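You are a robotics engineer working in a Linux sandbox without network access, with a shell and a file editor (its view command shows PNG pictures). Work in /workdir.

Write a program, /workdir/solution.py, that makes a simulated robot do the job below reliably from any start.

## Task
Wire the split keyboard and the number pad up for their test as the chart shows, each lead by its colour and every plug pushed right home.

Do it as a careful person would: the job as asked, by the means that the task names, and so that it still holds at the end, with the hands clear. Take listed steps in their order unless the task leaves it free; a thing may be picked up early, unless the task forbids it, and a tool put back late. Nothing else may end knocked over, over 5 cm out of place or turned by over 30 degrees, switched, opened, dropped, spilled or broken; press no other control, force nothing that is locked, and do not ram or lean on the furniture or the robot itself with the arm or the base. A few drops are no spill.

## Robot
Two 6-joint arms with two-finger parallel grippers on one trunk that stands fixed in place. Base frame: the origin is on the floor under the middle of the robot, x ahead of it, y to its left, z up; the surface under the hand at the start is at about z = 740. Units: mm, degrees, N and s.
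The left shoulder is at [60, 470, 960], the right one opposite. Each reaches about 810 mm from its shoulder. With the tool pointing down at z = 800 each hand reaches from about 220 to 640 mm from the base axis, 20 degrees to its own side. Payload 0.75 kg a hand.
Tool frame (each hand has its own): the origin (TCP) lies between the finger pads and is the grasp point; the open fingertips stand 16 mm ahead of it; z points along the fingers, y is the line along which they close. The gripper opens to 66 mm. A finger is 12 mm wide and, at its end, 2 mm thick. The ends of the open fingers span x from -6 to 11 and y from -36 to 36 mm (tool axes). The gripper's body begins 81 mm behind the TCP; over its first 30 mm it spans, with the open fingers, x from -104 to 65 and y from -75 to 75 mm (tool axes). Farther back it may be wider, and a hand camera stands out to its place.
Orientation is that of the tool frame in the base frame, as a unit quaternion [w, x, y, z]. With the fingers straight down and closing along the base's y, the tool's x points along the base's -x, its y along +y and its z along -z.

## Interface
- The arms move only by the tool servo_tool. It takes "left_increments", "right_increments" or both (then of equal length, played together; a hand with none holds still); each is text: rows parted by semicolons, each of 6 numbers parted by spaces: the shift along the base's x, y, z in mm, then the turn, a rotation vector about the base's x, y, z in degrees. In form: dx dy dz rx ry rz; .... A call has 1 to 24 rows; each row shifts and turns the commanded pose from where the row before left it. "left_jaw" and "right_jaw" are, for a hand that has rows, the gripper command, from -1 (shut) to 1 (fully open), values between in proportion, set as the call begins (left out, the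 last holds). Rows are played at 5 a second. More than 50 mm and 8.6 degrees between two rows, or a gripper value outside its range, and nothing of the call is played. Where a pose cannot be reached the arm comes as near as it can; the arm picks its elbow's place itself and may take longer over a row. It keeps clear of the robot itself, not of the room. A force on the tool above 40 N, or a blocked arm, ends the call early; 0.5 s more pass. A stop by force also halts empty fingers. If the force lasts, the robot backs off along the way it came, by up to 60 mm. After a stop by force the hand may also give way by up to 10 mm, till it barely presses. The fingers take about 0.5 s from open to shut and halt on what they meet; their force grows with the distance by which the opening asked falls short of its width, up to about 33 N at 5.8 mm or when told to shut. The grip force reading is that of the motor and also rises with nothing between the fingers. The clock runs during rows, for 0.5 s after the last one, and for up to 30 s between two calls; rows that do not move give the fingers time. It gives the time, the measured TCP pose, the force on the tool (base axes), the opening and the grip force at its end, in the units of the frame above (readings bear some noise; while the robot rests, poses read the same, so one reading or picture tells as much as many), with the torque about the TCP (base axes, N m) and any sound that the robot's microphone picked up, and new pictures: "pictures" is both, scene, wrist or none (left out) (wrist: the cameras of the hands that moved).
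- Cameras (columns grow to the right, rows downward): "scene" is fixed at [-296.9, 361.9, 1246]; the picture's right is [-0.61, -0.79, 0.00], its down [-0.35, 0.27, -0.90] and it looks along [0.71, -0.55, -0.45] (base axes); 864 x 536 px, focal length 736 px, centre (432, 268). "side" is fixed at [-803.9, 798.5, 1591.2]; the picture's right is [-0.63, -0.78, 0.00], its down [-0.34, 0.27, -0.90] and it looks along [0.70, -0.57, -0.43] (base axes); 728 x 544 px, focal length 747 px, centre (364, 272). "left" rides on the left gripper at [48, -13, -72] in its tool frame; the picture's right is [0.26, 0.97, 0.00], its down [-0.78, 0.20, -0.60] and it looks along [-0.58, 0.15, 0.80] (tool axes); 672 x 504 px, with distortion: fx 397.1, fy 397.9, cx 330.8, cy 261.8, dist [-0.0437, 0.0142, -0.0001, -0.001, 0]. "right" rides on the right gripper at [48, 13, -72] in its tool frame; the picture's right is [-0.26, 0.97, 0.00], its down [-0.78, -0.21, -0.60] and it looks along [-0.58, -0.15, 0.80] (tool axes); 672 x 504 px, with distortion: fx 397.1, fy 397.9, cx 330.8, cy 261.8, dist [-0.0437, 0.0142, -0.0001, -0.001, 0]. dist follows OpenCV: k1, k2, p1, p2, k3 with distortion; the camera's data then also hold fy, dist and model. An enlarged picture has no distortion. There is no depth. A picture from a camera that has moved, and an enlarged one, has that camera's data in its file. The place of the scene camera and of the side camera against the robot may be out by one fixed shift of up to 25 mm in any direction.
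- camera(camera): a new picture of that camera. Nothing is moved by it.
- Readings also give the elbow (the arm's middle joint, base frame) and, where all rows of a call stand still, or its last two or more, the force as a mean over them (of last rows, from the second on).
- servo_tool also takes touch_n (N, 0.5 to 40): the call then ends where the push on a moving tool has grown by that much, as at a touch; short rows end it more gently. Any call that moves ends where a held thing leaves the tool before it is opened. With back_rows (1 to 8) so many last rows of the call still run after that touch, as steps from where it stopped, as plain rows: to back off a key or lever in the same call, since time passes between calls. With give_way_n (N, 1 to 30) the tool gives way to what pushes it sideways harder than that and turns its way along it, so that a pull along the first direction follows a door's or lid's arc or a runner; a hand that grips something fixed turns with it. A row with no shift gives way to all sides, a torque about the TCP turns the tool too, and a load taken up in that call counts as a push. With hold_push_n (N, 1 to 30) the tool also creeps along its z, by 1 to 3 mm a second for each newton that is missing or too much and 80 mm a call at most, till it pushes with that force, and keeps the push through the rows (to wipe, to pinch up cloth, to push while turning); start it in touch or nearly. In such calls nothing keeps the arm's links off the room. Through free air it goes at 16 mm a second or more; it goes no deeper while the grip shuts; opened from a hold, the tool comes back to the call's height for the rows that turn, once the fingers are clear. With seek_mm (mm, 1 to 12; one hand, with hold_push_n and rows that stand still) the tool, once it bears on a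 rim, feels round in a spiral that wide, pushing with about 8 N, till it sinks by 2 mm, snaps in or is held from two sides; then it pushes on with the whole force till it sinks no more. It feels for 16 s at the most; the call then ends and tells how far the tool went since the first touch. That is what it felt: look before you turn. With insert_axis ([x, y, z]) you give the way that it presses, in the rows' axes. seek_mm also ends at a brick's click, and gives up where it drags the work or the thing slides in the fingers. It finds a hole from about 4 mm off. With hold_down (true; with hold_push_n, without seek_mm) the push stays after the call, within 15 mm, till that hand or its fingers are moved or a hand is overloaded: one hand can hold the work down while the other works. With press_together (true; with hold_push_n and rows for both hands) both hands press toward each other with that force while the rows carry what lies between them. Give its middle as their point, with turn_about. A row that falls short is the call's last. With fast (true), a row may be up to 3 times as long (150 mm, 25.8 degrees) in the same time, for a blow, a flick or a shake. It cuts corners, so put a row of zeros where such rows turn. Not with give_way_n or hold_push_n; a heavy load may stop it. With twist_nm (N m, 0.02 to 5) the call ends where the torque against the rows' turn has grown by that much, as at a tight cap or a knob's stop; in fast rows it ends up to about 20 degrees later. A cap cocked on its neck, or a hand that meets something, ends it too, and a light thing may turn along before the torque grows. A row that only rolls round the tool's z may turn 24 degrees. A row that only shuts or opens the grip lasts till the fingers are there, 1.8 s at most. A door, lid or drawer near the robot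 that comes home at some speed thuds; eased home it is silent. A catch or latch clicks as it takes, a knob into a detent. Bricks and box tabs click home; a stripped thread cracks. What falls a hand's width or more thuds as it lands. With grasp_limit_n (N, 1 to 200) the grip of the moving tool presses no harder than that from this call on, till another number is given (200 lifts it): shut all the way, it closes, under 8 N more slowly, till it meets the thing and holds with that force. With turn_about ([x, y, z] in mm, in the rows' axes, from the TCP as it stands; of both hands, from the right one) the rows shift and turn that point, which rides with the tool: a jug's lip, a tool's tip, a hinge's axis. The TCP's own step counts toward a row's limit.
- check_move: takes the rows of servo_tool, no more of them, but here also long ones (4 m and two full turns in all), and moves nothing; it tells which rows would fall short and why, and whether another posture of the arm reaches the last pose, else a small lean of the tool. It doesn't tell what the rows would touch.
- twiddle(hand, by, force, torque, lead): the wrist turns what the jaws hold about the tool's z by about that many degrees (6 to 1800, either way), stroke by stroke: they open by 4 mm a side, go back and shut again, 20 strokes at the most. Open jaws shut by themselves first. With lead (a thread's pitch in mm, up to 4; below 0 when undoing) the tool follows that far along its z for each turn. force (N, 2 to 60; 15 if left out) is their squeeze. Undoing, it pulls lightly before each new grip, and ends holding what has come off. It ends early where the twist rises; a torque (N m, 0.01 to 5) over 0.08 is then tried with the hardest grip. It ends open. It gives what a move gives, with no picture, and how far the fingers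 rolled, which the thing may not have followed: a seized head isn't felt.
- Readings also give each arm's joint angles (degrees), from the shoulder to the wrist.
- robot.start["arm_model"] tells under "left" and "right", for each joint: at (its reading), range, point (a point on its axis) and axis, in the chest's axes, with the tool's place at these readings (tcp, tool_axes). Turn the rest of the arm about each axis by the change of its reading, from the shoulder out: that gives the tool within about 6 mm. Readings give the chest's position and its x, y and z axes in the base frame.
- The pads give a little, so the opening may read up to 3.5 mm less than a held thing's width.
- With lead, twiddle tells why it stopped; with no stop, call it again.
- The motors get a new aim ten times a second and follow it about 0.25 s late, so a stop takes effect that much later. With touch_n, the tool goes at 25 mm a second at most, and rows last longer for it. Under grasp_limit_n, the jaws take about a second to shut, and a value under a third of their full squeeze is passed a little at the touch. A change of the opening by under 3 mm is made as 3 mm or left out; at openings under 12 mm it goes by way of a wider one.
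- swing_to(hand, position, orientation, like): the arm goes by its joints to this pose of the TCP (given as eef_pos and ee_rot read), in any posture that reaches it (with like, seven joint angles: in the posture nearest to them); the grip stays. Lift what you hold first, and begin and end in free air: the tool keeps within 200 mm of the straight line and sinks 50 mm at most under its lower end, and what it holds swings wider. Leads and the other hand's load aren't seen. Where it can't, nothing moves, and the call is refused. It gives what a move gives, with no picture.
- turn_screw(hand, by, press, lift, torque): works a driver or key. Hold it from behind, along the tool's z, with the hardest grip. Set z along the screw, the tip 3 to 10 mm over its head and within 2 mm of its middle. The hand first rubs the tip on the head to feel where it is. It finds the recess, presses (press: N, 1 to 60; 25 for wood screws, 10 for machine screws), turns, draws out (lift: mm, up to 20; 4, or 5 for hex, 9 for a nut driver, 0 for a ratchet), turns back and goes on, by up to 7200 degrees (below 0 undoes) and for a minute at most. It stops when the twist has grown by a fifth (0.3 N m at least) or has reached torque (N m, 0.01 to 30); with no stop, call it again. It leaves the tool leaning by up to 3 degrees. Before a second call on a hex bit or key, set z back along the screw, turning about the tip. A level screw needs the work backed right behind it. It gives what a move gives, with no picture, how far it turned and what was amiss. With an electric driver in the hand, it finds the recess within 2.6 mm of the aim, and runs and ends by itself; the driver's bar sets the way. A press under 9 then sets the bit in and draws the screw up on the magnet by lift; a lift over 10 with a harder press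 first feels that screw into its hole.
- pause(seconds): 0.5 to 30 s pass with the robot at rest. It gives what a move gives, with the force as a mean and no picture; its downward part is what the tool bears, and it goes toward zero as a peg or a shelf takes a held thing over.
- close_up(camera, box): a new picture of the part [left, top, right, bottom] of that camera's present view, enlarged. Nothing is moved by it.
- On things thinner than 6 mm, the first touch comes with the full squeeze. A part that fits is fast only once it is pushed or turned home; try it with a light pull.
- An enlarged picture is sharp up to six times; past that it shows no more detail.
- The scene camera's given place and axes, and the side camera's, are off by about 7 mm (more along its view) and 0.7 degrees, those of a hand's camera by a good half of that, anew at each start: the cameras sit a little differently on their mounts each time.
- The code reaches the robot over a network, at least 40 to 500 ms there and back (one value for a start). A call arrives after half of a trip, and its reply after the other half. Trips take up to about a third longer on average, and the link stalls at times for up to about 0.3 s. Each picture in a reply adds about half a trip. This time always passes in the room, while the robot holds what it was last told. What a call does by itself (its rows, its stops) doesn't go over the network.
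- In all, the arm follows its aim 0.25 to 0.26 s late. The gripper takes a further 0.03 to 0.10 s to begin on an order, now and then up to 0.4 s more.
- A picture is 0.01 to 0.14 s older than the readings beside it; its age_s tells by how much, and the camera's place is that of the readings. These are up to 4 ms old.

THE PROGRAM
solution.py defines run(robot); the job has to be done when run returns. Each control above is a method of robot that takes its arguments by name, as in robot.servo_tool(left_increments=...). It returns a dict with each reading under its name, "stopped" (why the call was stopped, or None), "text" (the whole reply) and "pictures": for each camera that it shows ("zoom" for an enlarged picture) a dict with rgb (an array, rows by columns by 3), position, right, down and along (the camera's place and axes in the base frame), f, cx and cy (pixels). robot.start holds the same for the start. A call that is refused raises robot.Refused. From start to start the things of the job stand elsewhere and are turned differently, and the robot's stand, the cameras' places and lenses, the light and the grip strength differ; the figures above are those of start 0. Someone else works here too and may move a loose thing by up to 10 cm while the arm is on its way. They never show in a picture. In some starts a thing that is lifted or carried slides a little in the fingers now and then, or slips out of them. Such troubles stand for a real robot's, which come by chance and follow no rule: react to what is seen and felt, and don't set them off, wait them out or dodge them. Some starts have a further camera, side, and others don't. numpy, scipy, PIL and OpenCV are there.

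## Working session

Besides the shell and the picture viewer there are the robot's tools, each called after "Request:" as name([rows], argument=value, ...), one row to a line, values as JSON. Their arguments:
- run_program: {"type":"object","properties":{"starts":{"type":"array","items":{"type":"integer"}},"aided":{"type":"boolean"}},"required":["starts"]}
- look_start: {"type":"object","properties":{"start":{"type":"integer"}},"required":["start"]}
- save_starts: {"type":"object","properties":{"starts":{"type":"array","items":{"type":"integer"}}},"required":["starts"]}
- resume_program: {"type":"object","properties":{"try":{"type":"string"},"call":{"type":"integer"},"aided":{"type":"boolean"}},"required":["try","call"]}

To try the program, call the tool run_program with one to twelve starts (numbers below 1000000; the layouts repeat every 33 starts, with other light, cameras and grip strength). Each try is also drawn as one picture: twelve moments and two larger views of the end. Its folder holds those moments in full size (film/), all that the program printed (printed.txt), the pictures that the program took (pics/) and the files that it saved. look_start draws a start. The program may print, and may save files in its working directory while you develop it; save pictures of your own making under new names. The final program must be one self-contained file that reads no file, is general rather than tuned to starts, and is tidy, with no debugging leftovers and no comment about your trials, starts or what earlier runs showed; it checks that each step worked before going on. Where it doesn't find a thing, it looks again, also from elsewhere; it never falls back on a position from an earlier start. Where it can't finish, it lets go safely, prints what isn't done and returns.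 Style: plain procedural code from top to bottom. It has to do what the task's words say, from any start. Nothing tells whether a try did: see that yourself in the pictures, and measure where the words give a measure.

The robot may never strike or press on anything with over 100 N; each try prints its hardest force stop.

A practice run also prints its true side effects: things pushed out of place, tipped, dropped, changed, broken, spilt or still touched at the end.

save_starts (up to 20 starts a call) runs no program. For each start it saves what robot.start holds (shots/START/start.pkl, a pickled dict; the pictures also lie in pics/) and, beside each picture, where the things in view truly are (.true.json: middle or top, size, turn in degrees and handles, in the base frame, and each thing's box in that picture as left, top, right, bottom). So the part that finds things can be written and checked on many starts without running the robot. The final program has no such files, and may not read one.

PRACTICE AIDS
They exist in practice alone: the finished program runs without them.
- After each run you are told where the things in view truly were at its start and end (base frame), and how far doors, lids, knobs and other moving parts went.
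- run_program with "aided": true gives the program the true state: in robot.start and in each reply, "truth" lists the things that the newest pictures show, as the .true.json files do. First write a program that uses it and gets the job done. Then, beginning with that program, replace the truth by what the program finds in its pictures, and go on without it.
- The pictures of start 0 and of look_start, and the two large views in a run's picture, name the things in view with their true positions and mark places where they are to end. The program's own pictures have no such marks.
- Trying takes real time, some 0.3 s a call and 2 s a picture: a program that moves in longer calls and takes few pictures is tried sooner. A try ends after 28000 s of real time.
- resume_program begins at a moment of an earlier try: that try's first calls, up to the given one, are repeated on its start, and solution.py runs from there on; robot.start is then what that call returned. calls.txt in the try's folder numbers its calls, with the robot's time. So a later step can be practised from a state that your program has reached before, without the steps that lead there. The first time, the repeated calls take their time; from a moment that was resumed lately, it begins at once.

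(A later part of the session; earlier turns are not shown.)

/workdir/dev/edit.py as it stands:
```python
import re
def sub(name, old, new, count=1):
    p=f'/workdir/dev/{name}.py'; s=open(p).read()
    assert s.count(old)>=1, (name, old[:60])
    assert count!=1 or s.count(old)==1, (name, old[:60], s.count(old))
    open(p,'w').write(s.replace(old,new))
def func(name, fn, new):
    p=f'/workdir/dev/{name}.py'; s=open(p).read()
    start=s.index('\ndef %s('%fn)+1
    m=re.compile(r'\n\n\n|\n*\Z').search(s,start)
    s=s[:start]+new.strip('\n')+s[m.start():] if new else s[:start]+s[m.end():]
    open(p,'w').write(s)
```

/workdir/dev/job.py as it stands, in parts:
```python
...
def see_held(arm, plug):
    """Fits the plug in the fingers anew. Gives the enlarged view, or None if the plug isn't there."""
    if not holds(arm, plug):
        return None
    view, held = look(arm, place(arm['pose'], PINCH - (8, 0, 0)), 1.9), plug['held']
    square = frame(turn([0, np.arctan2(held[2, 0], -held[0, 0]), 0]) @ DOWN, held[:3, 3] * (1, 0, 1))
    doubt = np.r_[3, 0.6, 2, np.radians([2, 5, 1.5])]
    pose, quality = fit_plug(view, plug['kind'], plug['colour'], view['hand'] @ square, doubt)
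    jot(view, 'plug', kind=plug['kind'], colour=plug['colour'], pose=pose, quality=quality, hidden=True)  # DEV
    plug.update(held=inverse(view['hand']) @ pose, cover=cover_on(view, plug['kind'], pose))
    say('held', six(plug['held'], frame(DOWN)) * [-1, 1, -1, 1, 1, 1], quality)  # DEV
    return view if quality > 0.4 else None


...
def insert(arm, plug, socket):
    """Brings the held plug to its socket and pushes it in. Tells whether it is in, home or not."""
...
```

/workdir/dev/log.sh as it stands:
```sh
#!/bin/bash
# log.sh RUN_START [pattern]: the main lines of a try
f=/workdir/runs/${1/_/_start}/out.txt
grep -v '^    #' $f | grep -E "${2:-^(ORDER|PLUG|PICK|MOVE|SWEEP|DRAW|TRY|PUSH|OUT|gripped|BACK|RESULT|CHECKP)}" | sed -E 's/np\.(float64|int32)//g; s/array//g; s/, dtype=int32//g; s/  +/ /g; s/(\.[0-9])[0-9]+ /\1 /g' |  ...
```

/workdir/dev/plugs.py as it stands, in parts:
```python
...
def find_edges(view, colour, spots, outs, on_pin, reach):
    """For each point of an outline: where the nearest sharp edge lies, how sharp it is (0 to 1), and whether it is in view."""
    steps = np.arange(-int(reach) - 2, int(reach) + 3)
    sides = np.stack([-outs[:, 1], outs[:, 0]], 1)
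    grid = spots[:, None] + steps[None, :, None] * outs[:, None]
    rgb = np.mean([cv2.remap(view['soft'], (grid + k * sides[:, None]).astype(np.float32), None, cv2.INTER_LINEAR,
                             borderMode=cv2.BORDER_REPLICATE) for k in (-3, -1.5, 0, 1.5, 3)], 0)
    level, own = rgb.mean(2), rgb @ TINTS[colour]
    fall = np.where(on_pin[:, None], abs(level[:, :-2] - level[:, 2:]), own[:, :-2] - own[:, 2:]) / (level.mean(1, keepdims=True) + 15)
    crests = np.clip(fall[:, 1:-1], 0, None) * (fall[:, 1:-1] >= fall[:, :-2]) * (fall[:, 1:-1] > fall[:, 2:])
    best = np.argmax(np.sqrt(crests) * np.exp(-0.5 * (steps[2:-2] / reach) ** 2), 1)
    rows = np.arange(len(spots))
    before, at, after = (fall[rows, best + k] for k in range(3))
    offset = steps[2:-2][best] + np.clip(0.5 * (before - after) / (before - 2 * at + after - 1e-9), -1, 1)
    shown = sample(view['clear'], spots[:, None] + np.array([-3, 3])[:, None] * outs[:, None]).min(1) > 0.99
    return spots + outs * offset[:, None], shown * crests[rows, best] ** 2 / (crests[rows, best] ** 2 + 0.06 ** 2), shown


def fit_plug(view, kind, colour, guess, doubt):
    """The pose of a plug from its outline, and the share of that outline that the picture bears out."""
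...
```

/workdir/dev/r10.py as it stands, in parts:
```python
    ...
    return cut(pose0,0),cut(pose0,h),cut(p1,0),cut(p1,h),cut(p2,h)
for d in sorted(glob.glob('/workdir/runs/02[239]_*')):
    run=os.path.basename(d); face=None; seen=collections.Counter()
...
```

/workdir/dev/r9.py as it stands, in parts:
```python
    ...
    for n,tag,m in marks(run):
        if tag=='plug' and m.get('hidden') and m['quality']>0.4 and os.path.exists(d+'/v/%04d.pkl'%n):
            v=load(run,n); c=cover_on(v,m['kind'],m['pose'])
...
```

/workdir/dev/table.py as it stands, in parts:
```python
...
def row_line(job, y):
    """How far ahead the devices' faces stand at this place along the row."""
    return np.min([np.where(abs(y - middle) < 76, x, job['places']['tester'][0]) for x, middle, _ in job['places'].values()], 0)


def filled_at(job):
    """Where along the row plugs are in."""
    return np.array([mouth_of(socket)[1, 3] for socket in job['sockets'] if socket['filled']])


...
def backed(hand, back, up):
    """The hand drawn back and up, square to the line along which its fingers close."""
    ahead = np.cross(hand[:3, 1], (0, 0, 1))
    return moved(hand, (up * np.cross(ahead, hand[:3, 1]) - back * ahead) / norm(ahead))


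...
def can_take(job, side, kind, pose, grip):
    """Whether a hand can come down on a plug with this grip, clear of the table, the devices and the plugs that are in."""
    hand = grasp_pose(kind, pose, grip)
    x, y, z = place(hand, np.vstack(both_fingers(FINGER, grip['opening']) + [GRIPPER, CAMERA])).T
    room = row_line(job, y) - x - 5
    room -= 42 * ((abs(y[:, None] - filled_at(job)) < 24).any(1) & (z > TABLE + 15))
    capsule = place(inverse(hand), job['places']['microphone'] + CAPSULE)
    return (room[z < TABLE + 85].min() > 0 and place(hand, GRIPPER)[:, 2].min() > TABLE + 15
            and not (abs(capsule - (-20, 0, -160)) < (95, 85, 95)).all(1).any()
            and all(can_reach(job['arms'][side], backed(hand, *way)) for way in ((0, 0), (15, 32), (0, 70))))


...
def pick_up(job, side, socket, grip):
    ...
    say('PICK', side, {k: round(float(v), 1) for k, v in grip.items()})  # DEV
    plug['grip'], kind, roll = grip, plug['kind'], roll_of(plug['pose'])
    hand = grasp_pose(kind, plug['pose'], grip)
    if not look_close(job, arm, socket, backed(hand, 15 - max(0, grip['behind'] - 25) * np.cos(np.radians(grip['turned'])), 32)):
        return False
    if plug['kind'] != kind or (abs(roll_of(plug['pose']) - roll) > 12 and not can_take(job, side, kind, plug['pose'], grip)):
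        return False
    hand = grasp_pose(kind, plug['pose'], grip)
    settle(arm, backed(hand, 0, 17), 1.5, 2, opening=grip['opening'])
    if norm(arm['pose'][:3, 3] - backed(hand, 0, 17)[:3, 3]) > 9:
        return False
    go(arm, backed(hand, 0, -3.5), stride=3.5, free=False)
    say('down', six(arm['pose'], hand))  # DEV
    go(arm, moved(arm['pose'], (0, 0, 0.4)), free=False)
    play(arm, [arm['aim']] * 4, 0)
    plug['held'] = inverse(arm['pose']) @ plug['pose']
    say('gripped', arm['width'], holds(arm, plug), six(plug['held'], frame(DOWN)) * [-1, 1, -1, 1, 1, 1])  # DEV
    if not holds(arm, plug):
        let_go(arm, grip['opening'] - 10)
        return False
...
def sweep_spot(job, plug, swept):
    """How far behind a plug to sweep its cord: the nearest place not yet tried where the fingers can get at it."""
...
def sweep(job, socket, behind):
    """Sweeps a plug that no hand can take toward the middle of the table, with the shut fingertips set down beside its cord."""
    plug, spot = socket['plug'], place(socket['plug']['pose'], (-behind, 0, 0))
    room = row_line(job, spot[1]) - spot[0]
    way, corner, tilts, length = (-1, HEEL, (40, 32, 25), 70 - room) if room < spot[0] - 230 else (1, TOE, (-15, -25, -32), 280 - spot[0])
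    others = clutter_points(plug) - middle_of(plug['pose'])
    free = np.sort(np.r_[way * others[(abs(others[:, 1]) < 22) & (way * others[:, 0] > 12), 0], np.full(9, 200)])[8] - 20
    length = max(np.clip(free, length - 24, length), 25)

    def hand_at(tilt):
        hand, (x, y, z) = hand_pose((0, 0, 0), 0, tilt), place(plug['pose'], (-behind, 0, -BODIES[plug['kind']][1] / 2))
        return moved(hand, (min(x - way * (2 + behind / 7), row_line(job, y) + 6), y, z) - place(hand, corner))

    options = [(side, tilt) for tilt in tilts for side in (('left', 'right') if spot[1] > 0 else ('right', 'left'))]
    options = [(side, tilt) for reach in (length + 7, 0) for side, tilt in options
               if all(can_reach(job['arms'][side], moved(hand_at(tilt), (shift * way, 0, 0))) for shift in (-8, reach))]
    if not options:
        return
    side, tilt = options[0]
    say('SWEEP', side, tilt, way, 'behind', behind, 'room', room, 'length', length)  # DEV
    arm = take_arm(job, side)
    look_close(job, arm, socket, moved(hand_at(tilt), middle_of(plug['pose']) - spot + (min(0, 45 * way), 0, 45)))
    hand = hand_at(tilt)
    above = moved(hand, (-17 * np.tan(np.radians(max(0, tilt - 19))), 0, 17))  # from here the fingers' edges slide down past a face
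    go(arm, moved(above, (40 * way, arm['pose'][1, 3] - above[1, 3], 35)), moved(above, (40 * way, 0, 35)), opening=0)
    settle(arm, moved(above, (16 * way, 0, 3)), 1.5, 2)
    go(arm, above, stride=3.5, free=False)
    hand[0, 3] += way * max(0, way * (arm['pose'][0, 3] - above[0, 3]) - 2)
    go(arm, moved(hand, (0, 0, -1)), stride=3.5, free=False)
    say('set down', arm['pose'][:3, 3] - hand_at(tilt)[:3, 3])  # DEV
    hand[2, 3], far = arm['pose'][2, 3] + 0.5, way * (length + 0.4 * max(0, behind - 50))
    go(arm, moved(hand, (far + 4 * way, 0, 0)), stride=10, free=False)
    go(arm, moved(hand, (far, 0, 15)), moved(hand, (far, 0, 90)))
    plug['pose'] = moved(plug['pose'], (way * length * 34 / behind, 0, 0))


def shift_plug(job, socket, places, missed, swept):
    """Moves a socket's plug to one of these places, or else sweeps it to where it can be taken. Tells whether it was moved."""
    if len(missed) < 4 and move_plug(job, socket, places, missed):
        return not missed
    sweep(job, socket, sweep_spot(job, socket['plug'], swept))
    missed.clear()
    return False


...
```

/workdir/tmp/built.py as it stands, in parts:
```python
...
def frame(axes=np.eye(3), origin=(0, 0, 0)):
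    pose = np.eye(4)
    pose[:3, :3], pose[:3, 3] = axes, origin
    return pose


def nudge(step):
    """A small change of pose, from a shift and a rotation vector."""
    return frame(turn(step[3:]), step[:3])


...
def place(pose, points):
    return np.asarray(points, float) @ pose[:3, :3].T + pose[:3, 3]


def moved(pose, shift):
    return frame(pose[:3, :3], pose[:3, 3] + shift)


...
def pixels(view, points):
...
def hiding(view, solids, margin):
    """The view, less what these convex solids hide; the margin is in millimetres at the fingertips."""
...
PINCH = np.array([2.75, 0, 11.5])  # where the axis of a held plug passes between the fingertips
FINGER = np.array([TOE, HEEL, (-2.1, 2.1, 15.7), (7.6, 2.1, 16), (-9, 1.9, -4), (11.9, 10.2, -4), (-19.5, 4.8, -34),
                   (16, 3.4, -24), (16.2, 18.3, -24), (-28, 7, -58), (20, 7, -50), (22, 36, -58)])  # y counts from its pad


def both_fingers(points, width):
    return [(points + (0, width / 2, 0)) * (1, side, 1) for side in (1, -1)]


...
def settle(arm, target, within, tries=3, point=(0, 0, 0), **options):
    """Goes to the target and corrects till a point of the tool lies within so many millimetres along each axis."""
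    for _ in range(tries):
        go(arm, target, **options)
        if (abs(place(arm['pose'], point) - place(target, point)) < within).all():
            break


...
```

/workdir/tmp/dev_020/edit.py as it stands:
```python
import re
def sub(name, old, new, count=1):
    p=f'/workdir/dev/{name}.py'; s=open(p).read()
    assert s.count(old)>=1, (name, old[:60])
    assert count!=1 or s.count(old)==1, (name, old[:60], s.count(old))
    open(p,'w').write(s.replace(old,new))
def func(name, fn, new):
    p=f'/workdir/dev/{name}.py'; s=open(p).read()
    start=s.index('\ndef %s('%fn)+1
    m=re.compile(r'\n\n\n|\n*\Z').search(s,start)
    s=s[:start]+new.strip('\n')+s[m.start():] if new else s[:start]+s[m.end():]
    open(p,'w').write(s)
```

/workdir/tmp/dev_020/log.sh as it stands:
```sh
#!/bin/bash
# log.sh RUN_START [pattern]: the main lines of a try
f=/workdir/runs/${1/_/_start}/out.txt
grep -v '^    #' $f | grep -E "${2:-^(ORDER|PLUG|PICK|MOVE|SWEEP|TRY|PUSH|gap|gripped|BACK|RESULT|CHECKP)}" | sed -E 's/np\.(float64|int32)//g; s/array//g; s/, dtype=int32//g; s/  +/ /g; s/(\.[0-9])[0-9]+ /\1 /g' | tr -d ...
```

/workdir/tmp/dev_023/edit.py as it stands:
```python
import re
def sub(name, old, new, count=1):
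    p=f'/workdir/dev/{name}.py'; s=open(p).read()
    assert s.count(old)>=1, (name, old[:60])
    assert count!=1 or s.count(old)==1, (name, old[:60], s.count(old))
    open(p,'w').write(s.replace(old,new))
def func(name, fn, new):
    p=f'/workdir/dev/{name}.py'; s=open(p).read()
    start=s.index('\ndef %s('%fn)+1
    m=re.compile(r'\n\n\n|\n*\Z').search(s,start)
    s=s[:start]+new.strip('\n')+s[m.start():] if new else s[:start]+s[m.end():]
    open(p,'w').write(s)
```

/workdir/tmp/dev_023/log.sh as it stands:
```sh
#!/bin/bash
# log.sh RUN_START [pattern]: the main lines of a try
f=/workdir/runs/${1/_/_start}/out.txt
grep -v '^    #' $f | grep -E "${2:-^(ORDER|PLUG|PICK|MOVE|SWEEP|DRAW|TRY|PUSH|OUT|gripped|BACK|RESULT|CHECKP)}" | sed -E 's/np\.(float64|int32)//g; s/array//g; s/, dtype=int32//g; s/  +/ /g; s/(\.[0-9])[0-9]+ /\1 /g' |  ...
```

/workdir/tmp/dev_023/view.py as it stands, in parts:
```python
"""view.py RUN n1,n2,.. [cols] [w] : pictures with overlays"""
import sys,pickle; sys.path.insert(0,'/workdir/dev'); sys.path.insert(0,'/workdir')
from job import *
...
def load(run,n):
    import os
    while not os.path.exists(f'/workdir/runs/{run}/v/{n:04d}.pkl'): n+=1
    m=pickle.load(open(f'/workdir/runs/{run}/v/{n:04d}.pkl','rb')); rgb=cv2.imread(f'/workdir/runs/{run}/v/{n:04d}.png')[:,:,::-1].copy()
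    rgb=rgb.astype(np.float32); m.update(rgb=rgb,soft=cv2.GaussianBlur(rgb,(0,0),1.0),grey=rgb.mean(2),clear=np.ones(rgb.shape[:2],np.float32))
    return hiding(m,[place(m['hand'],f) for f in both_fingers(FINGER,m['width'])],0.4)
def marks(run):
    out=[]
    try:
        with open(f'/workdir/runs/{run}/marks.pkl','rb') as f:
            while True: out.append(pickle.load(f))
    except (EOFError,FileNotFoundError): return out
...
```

View /workdir/tmp/m.png

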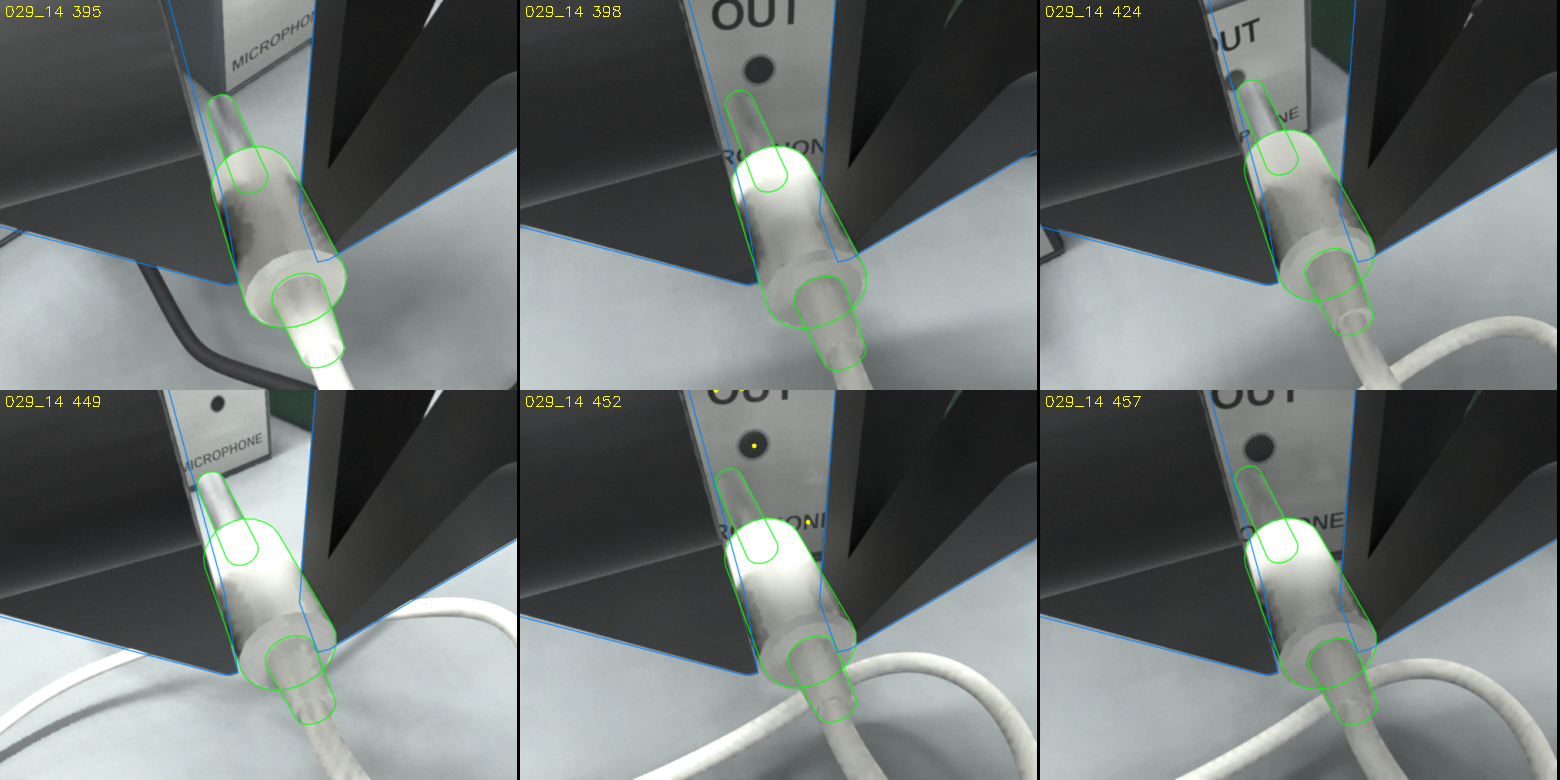

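```bash
cd /workdir; cat > dev/r11.py <<'EOF'
import sys,glob,os; sys.path.insert(0,'/workdir/dev')
from view import *
import plugs,inspect
src=inspect.getsource(plugs.find_edges)
cases=[]
for d in sorted(glob.glob('/workdir/runs/02[239]_*')):
    run=os.path.basename(d)
    for n,tag,m in marks(run):
        if tag=='plug' and m['colour']=='white' and m['quality']>0.3 and os.path.exists(d+'/v/%04d.pkl'%n): cases.append((run,n,m))
cases=[c for c in cases if not (c[0]=='029_start6' and c[1]>200)]
rng=np.random.default_rng(0); res={}
for run,n,m in cases:
    v=load(run,n); tag='held' if m.get('hidden') else 'in' if m['pose'][2,3]>765 else 'table'
    if tag=='in': continue
    doubt=np.r_[3,0.6,2,np.radians([2,5,1.5])] if tag=='held' else np.r_[10,10,10,np.radians([3,3,10])]
    g=m['pose']@nudge(rng.normal(size=6)*(np.r_[1.5,0.3,1,np.radians([0,2,0.7])] if tag=='held' else np.r_[1.5,1,1,np.radians([0,0,3])]))
    for k in (0,0.4,0.7):
        exec(src.replace("    crests =","    fall = np.maximum(fall, -%f * fall)\n    crests ="%k),plugs.__dict__)
        p,q=plugs.fit_plug(v,m['kind'],'white',g,doubt)
        tip=lambda p:pixels(v,place(p,(30,0,0)))*norm(p[:3,3]-v['pose'][:3,3])/v['focal'][0]
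        res.setdefault((tag,k),[]).append((q,norm(tip(p)-tip(m['pose'])),norm(p[:3,3]-m['pose'][:3,3])))
for k,r in sorted(res.items()): r=np.array(r); print(k,len(r),'q',np.percentile(r[:,0],[0,2,10,50]).round(2),'tip',np.percentile(r[:,1],[50,90,98,100]).round(2),'pos',np.percentile(r[:,2],[50,90,98,100]).round(1))
EOF
python dev/r11.py
```

```text
('held', 0) 142 q [0.28 0.35 0.44 0.6 ] tip [0.14 0.77 1.48 1.74] pos [0.1 0.7 1.3 1.4]
('held', 0.4) 142 q [0.36 0.39 0.46 0.62] tip [0.18 0.75 1.42 2.26] pos [0.2 0.7 1.3 5.8]
('held', 0.7) 142 q [0.33 0.42 0.51 0.64] tip [0.21 0.93 1.52 4.07] pos [0.2 0.9 1.7 3. ]
('table', 0) 226 q [0.51 0.6  0.65 0.73] tip [0.08 0.46 1.09 1.52] pos [0.1 0.8 2.1 2.7]
('table', 0.4) 226 q [0.52 0.6  0.65 0.73] tip [0.08 0.46 1.16 1.51] pos [0.1 0.8 2.3 3.5]
('table', 0.7) 226 q [0.2  0.59 0.64 0.73] tip [0.08 0.48 1.43 7.26] pos [ 0.1  0.9  2.7 13.9]
```

```bash
cd /workdir; python - <<'EOF'
import sys; sys.path.insert(0,'/workdir/dev')
from view import *
extra=np.array([(-9,10,-4),(-19.5,23,-34),(-28,36,-58)])
for run,n in (('029_start14',395),('029_start14',170),('029_start2',631),('029_start2',776)):
    v=load(run,n); w=hiding(v,[place(v['hand'],f) for f in both_fingers(np.vstack([FINGER,extra]),v['width'])],0.4)
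    print(v['side'],v['width'],v['clear'].sum()-w['clear'].sum())
EOF
```

```text
right 13.7 0.0
right 44.9 0.0
left 65.8 0.0
left 44.5 0.0
```

```bash
cd /workdir/dev; cat > /tmp/e4.py <<'EOF'
from edit import *
sub('fingers', """FINGER = np.array([TOE, HEEL, (-2.1, 2.1, 15.7), (7.6, 2.1, 16), (-9, 1.9, -4), (11.9, 10.2, -4), (-19.5, 4.8, -34),
                   (16, 3.4, -24), (16.2, 18.3, -24), (-28, 7, -58), (20, 7, -50), (22, 36, -58)])  # y counts from its pad
""", """FINGER = np.array([TOE, HEEL, (-2.1, 2.1, 15.7), (7.6, 2.1, 16), (-9, 1.9, -4), (11.9, 10.2, -4), (-9, 10, -4),
                   (-19.5, 4.8, -34), (-19.5, 23, -34), (16, 3.4, -24), (16.2, 18.3, -24),
                   (-28, 7, -58), (-28, 36, -58), (20, 7, -50), (22, 36, -58)])  # y counts from its pad
""")
sub('job', """    pose, quality = fit_plug(view, plug['kind'], plug['colour'], view['hand'] @ square, doubt)
""", """    fits = {slid: fit_plug(view, plug['kind'], plug['colour'], view['hand'] @ square @ frame(origin=(slid, 0, 0)), doubt) for slid in (0, -6, 6)}
    pose, quality = fits[max(fits, key=lambda slid: fits[slid][1] - abs(slid) / 75)]
""")
sub('job', "return view if quality > 0.4 else None", "return view if quality > 0.28 else None")
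sub('table', """def filled_at(job):""", """def is_low(job, y):
    \"\"\"Whether the keyboards on their tray stand at this place along the row, or else the taller boxes.\"\"\"
    return y > job['places']['tester'][1] + 115


def filled_at(job):""")
sub('table', "room[z < TABLE + 85].min() > 0", "room[z < TABLE + np.where(is_low(job, y), 62, 88)].min() > 0")
sub('motion', """        go(arm, target, **options)
        if (abs(place(arm['pose'], point) - place(target, point)) < within).all():
            break
""", """        if go(arm, target, **options)['stopped']:
            return False
        miss = place(arm['pose'], point) - place(target, point)
        if (abs(miss) < within).all():
            break
    return norm(miss) < 9
""")
sub('motion', '''till a point of the tool lies within so many millimetres along each axis."""''', '''till a point of the tool lies within so much along each axis. Tells whether the way was free."""''')
sub('table', """    settle(arm, backed(hand, 0, 17), 1.5, 2, opening=grip['opening'])
    if norm(arm['pose'][:3, 3] - backed(hand, 0, 17)[:3, 3]) > 9:
        return False
""", """    if not settle(arm, backed(hand, 0, 17), 1.5, 2, opening=grip['opening']):
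        return False
""")
sub('table', "row_line(job, y) + 6), y, z)", "row_line(job, y) + 6 * is_low(job, y)), y, z)")
sub('table', """    above = moved(hand, (-17 * np.tan(np.radians(max(0, tilt - 19))), 0, 17))  # from here the fingers' edges slide down past a face
""", """    slant = max(0, tilt - 19) * is_low(job, spot[1])  # along their edges, the fingers can slide in under a keyboard that overhangs
    above = moved(hand, (-17 * np.tan(np.radians(slant)), 0, 17))
""")
EOF
PYTHONPATH=. python /tmp/e4.py; cd ..; dev/log.sh 029_4 | cut -c1-130 | grep -vE '^(OUT|RESULT|gripped)' | sed -n '1,75p'
```

```text
ORDER [(black, tester, None), (black, supply, None), (white, tester, -134), (white, microphone, None), (yellow, tester, None), (ye
CHECKPOINT 201 black tester
PLUG black power [ 507.5 -474.0 749.14] -75.9 roll -5.4 tester room 14.2 T[489.0, -130.0, 746.0]/-4.0/90 [507.0, -479.0, 746.0]/-1
PLUG black power [ 509.6 -472.5 742.44] -76.7 roll -0.2 tester room 12.1 T[489.0, -130.0, 746.0]/-4.0/90 [507.0, -479.0, 746.0]/-1
PLUG black power [ 509.2 -469.7 740.34] -78.0 roll -1.1 tester room 12.5 T[489.0, -130.0, 746.0]/-4.0/90 [507.0, -479.0, 746.0]/-1
PLUG black power [ 507.8 -474.1 748.61] -76.2 roll 7.2 tester room 13.9 T[489.0, -130.0, 746.0]/-4.0/90 [507.0, -479.0, 746.0]/-16
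SWEEP right 25 -1 behind 90 room 32.2 length 25
PLUG black power [ 487. -467.9 749.09] -59.5 roll -10.5 tester room 34.7 T[488.0, -131.0, 746.0]/-4.0/90 [486.0, -473.0, 747.0]/-1
MOVE to [ 422.1 -468.5 749.0 0. 0. -59.53] 0
PICK right {17.0, 20.0, 15.0, 0.0, 11.9, 24.9, 0.0, 0.0}
PLUG black power [ 410.4 -454.1 749.95] -63.2 roll 0.1 tester room 111.3 T[490.0, -147.0, 746.0]/-6.0/90 [409.0, -459.0, 746.0]/-1
PICK right {17.0, 20.0, 0.0, 0.0, 11.9, 24.9, 0.0, 0.0}
TRY power tester right 20 home True [ 9.6 -0.0 0.46]
CHECKPOINT 278 black supply
CHECKPOINT 356 white tester
PLUG white large jack [ 467.6 -243.5 749.12] 82.8 roll -1.3 tester room 54.1 T[471.0, -240.0, 748.0]/-7.0/88 [463.0, -574.0, 748.0
MOVE to [ 371.7 -262.6 749.1 0. 0. 82.87] 0
PICK right {17.0, 5.0, 0.0, 0.0, 14.8, 24.3, 1.8, 6.0}
PLUG white large jack [ 363.5 -267.1 748.39] 111.8 roll -2.4 tester room 158.2 T[361.0, -264.0, 747.0]/22.0/90 [459.0, -567.0, 748
PICK right {17.0, 20.0, 0.0, 0.0, 14.8, 27.8, 0.0, 0.0}
DRAW [ 366.7 -272.7 824.64] [ 366.2 -141.4 822.92] -134.05
TRY large jack tester right 20 home True [30.7 0.3 1.55]
CHECKPOINT 418 white microphone
PLUG white large jack [ 433.4 -453.6 747.95] -82.3 roll -0.4 microphone room 88.3 T[516.0, -304.0, 780.0]/-90.0/90 [433.0, -469.0,
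MOVE to [ 386.8 -470.3 747.9 0. 0. -82.3 ] 0
PICK right {17.0, 5.0, 0.0, 0.0, 14.8, 27.8, 0.0, 0.0}
PLUG white large jack [ 383.6 -456.1 747.75] -98.0 roll -3.7 microphone room 138.1 T[516.0, -304.0, 780.0]/-90.0/90 [380.0, -471.0
PICK right {17.0, 20.0, 0.0, 0.0, 14.8, 27.8, 0.0, 0.0}
TRY large jack microphone right 20 home True [30.3 0.1 1.54]
CHECKPOINT 478 yellow tester
PLUG yellow wide usb [378.2 -99.0 743.57] -76.8 roll -1.8 tester room 142.8 T[381.0, -105.0, 745.0]/-167.0/90
PICK right {17.0, 20.0, 0.0, 0.0, 16.0, 29.0, 0.0, 0.0}
TRY wide usb tester right 20 home True [ 9.3 -0.0 1.26]
CHECKPOINT 516 yellow number pad
PLUG yellow narrow usb [334.2 51.8 745.11] 106.0 roll 0.5 number pad room 182.1 T[340.0, 45.0, 744.0]/16.0/90
PICK right {17.0, 20.0, 0.0, 0.0, 15.0, 28.0, 0.0, 0.0}
TRY narrow usb number pad right 20 home True [ 6.9 -0.1 0.22]
CHECKPOINT 563 blue tester
MOVE to [355. 258.4 742.9 0. 0. 90. ] 0
PICK left {17.0, 20.0, 0.0, 0.0, 15.0, 28.0, 0.0, 0.0}
PLUG blue wide usb [ 414.4 -230.7 742.72] -80.0 roll 1.1 tester room 107.3 T[416.0, -236.0, 745.0]/-171.0/90
PICK right {13.0, 20.0, 0.0, 0.0, 16.0, 27.0, 1.0, 2.5}
TRY wide usb tester right 20 home True [ 8.7 -0.0 0.56]
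CHECKPOINT 625 blue left half
PLUG blue narrow usb [365.8 155.0 741.95] 87.3 roll -0.5 left half room 154.9 T[361.0, 158.0, 744.0]/-1.0/90
MOVE to [413.1 -11.7 741.9 0. 0. 20. ] 0
PICK left {17.0, 20.0, 0.0, 0.0, 15.0, 28.0, 0.0, 0.0}
PLUG blue narrow usb [394.3 -6.8 748.15] -8.3 roll 11.1 left half room 122.0 T[397.0, -12.0, 748.0]/-100.0/90
PICK right {17.0, 30.0, 0.0, 0.0, 15.0, 28.0, 0.0, 0.0}
PLUG blue narrow usb [394.5 -7.0 747.66] -8.5 roll -39.0 left half room 121.8 T[397.0, -12.0, 748.0]/-100.0/90
MOVE to [353.8 -98.5 747.6 0. 0. -8.5 ] 0
PICK right {39.0, 20.0, 0.0, 0.0, 5.5, 18.5, 0.0, 0.0}
PLUG blue narrow usb [337.8 -93.3 748.12] -12.9 roll -41.0 left half room 183.2 T[339.0, -99.0, 748.0]/-103.0/90
PICK right {17.0, 30.0, 0.0, 0.0, 15.0, 24.5, 1.8, 6.0}
TRY narrow usb left half right 30 home True [ 6.3 -0.2 0.57]
CHECKPOINT 714 red right half
PLUG red small jack [492.0 204.0 746.38] 77.5 roll -0.7 right half room 28.6 T[488.0, 209.0, 745.0]/-10.0/90 [436.0, -95.0, 745.0]
MOVE to [454.9 193.3 746.3 0. 0. 45. ] 0
PICK left {39.0, 20.0, -8.0, 0.0, 5.5, 18.5, 0.0, 0.0}
PLUG red small jack [450.1 186.3 744.6 ] 53.5 roll 0.8 right half room 70.6 T[447.0, 191.0, 745.0]/-34.0/90 [437.0, -106.0, 746.0]
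PICK left {17.0, 20.0, 0.0, 0.0, 10.9, 23.9, 0.0, 0.0}
DRAW [441.9 187.5 824.1 ] [437.2 359.7 827.71] 369.01
TRY small jack right half left 20 home True [13.5 2.6 0.78]
CHECKPOINT 782 red left half
PLUG red small jack [412.5 69.4 744.11] -86.9 roll -0.9 left half room 103.8 T[508.0, 129.0, 780.0]/-87.0/89 [408.0, 71.0, 746.0]/
PICK left {17.0, 30.0, 0.0, 0.0, 10.9, 23.9, 0.0, 0.0}
TRY small jack left half left 30 home True [18.3 5.6 -0.06]
CHECKPOINT 821 black tester
CHECKPOINT 825 black supply
PLUG black power [ 442.2 -148.0 743.09] 45.1 roll 0.0 supply room 78.8 T[446.0, -154.0, 747.0]/-46.0/88 [506.0, -352.0, 780.0]/-89
PICK right {17.0, 20.0, 0.0, 0.0, 11.9, 24.9, 0.0, 0.0}
TRY power supply right 20 home True [10.0 0.0 0. ]
CHECKPOINT 932 white tester
CHECKPOINT 935 white microphone
CHECKPOINT 938 yellow tester
```

```bash
cd /workdir/dev; cat > /tmp/e5.py <<'EOF'
from edit import *
sub('table', '''    """Sweeps a plug that no hand can take toward the middle of the table, with the shut fingertips set down beside its cord."""''',
'''    """Sweeps a plug that no hand can take toward the middle of the table, with the shut fingertips set down beside its cord.

    Tells whether a hand could reach there.
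    """''')
sub('table', """    if not options:
        return
""", """    if not options:
        return False
""")
sub('table', """    plug['pose'] = moved(plug['pose'], (way * length * 34 / behind, 0, 0))
""", """    plug['pose'] = moved(plug['pose'], (way * length * 34 / behind, 0, 0))
    return True
""")
sub('table', """    sweep(job, socket, sweep_spot(job, socket['plug'], swept))
""", """    for _ in range(7):
        if sweep(job, socket, sweep_spot(job, socket['plug'], swept)):
            break
""")
EOF
PYTHONPATH=. python /tmp/e5.py; cd ..; du -sh runs/02[2-9]_* | sort -h | tail -3; rm -rf runs/0*/pics; df -h . | tail -1; python -c "
import sys; sys.path.insert(0,'dev'); import job"; cat solution.py
```

```text
1.2G	runs/029_start14
1.2G	runs/029_start6
1.3G	runs/029_start2
/dev/vda        252G   30G   52G  37% /
import sys; sys.path.insert(0,'/workdir/dev'); from job import *
```

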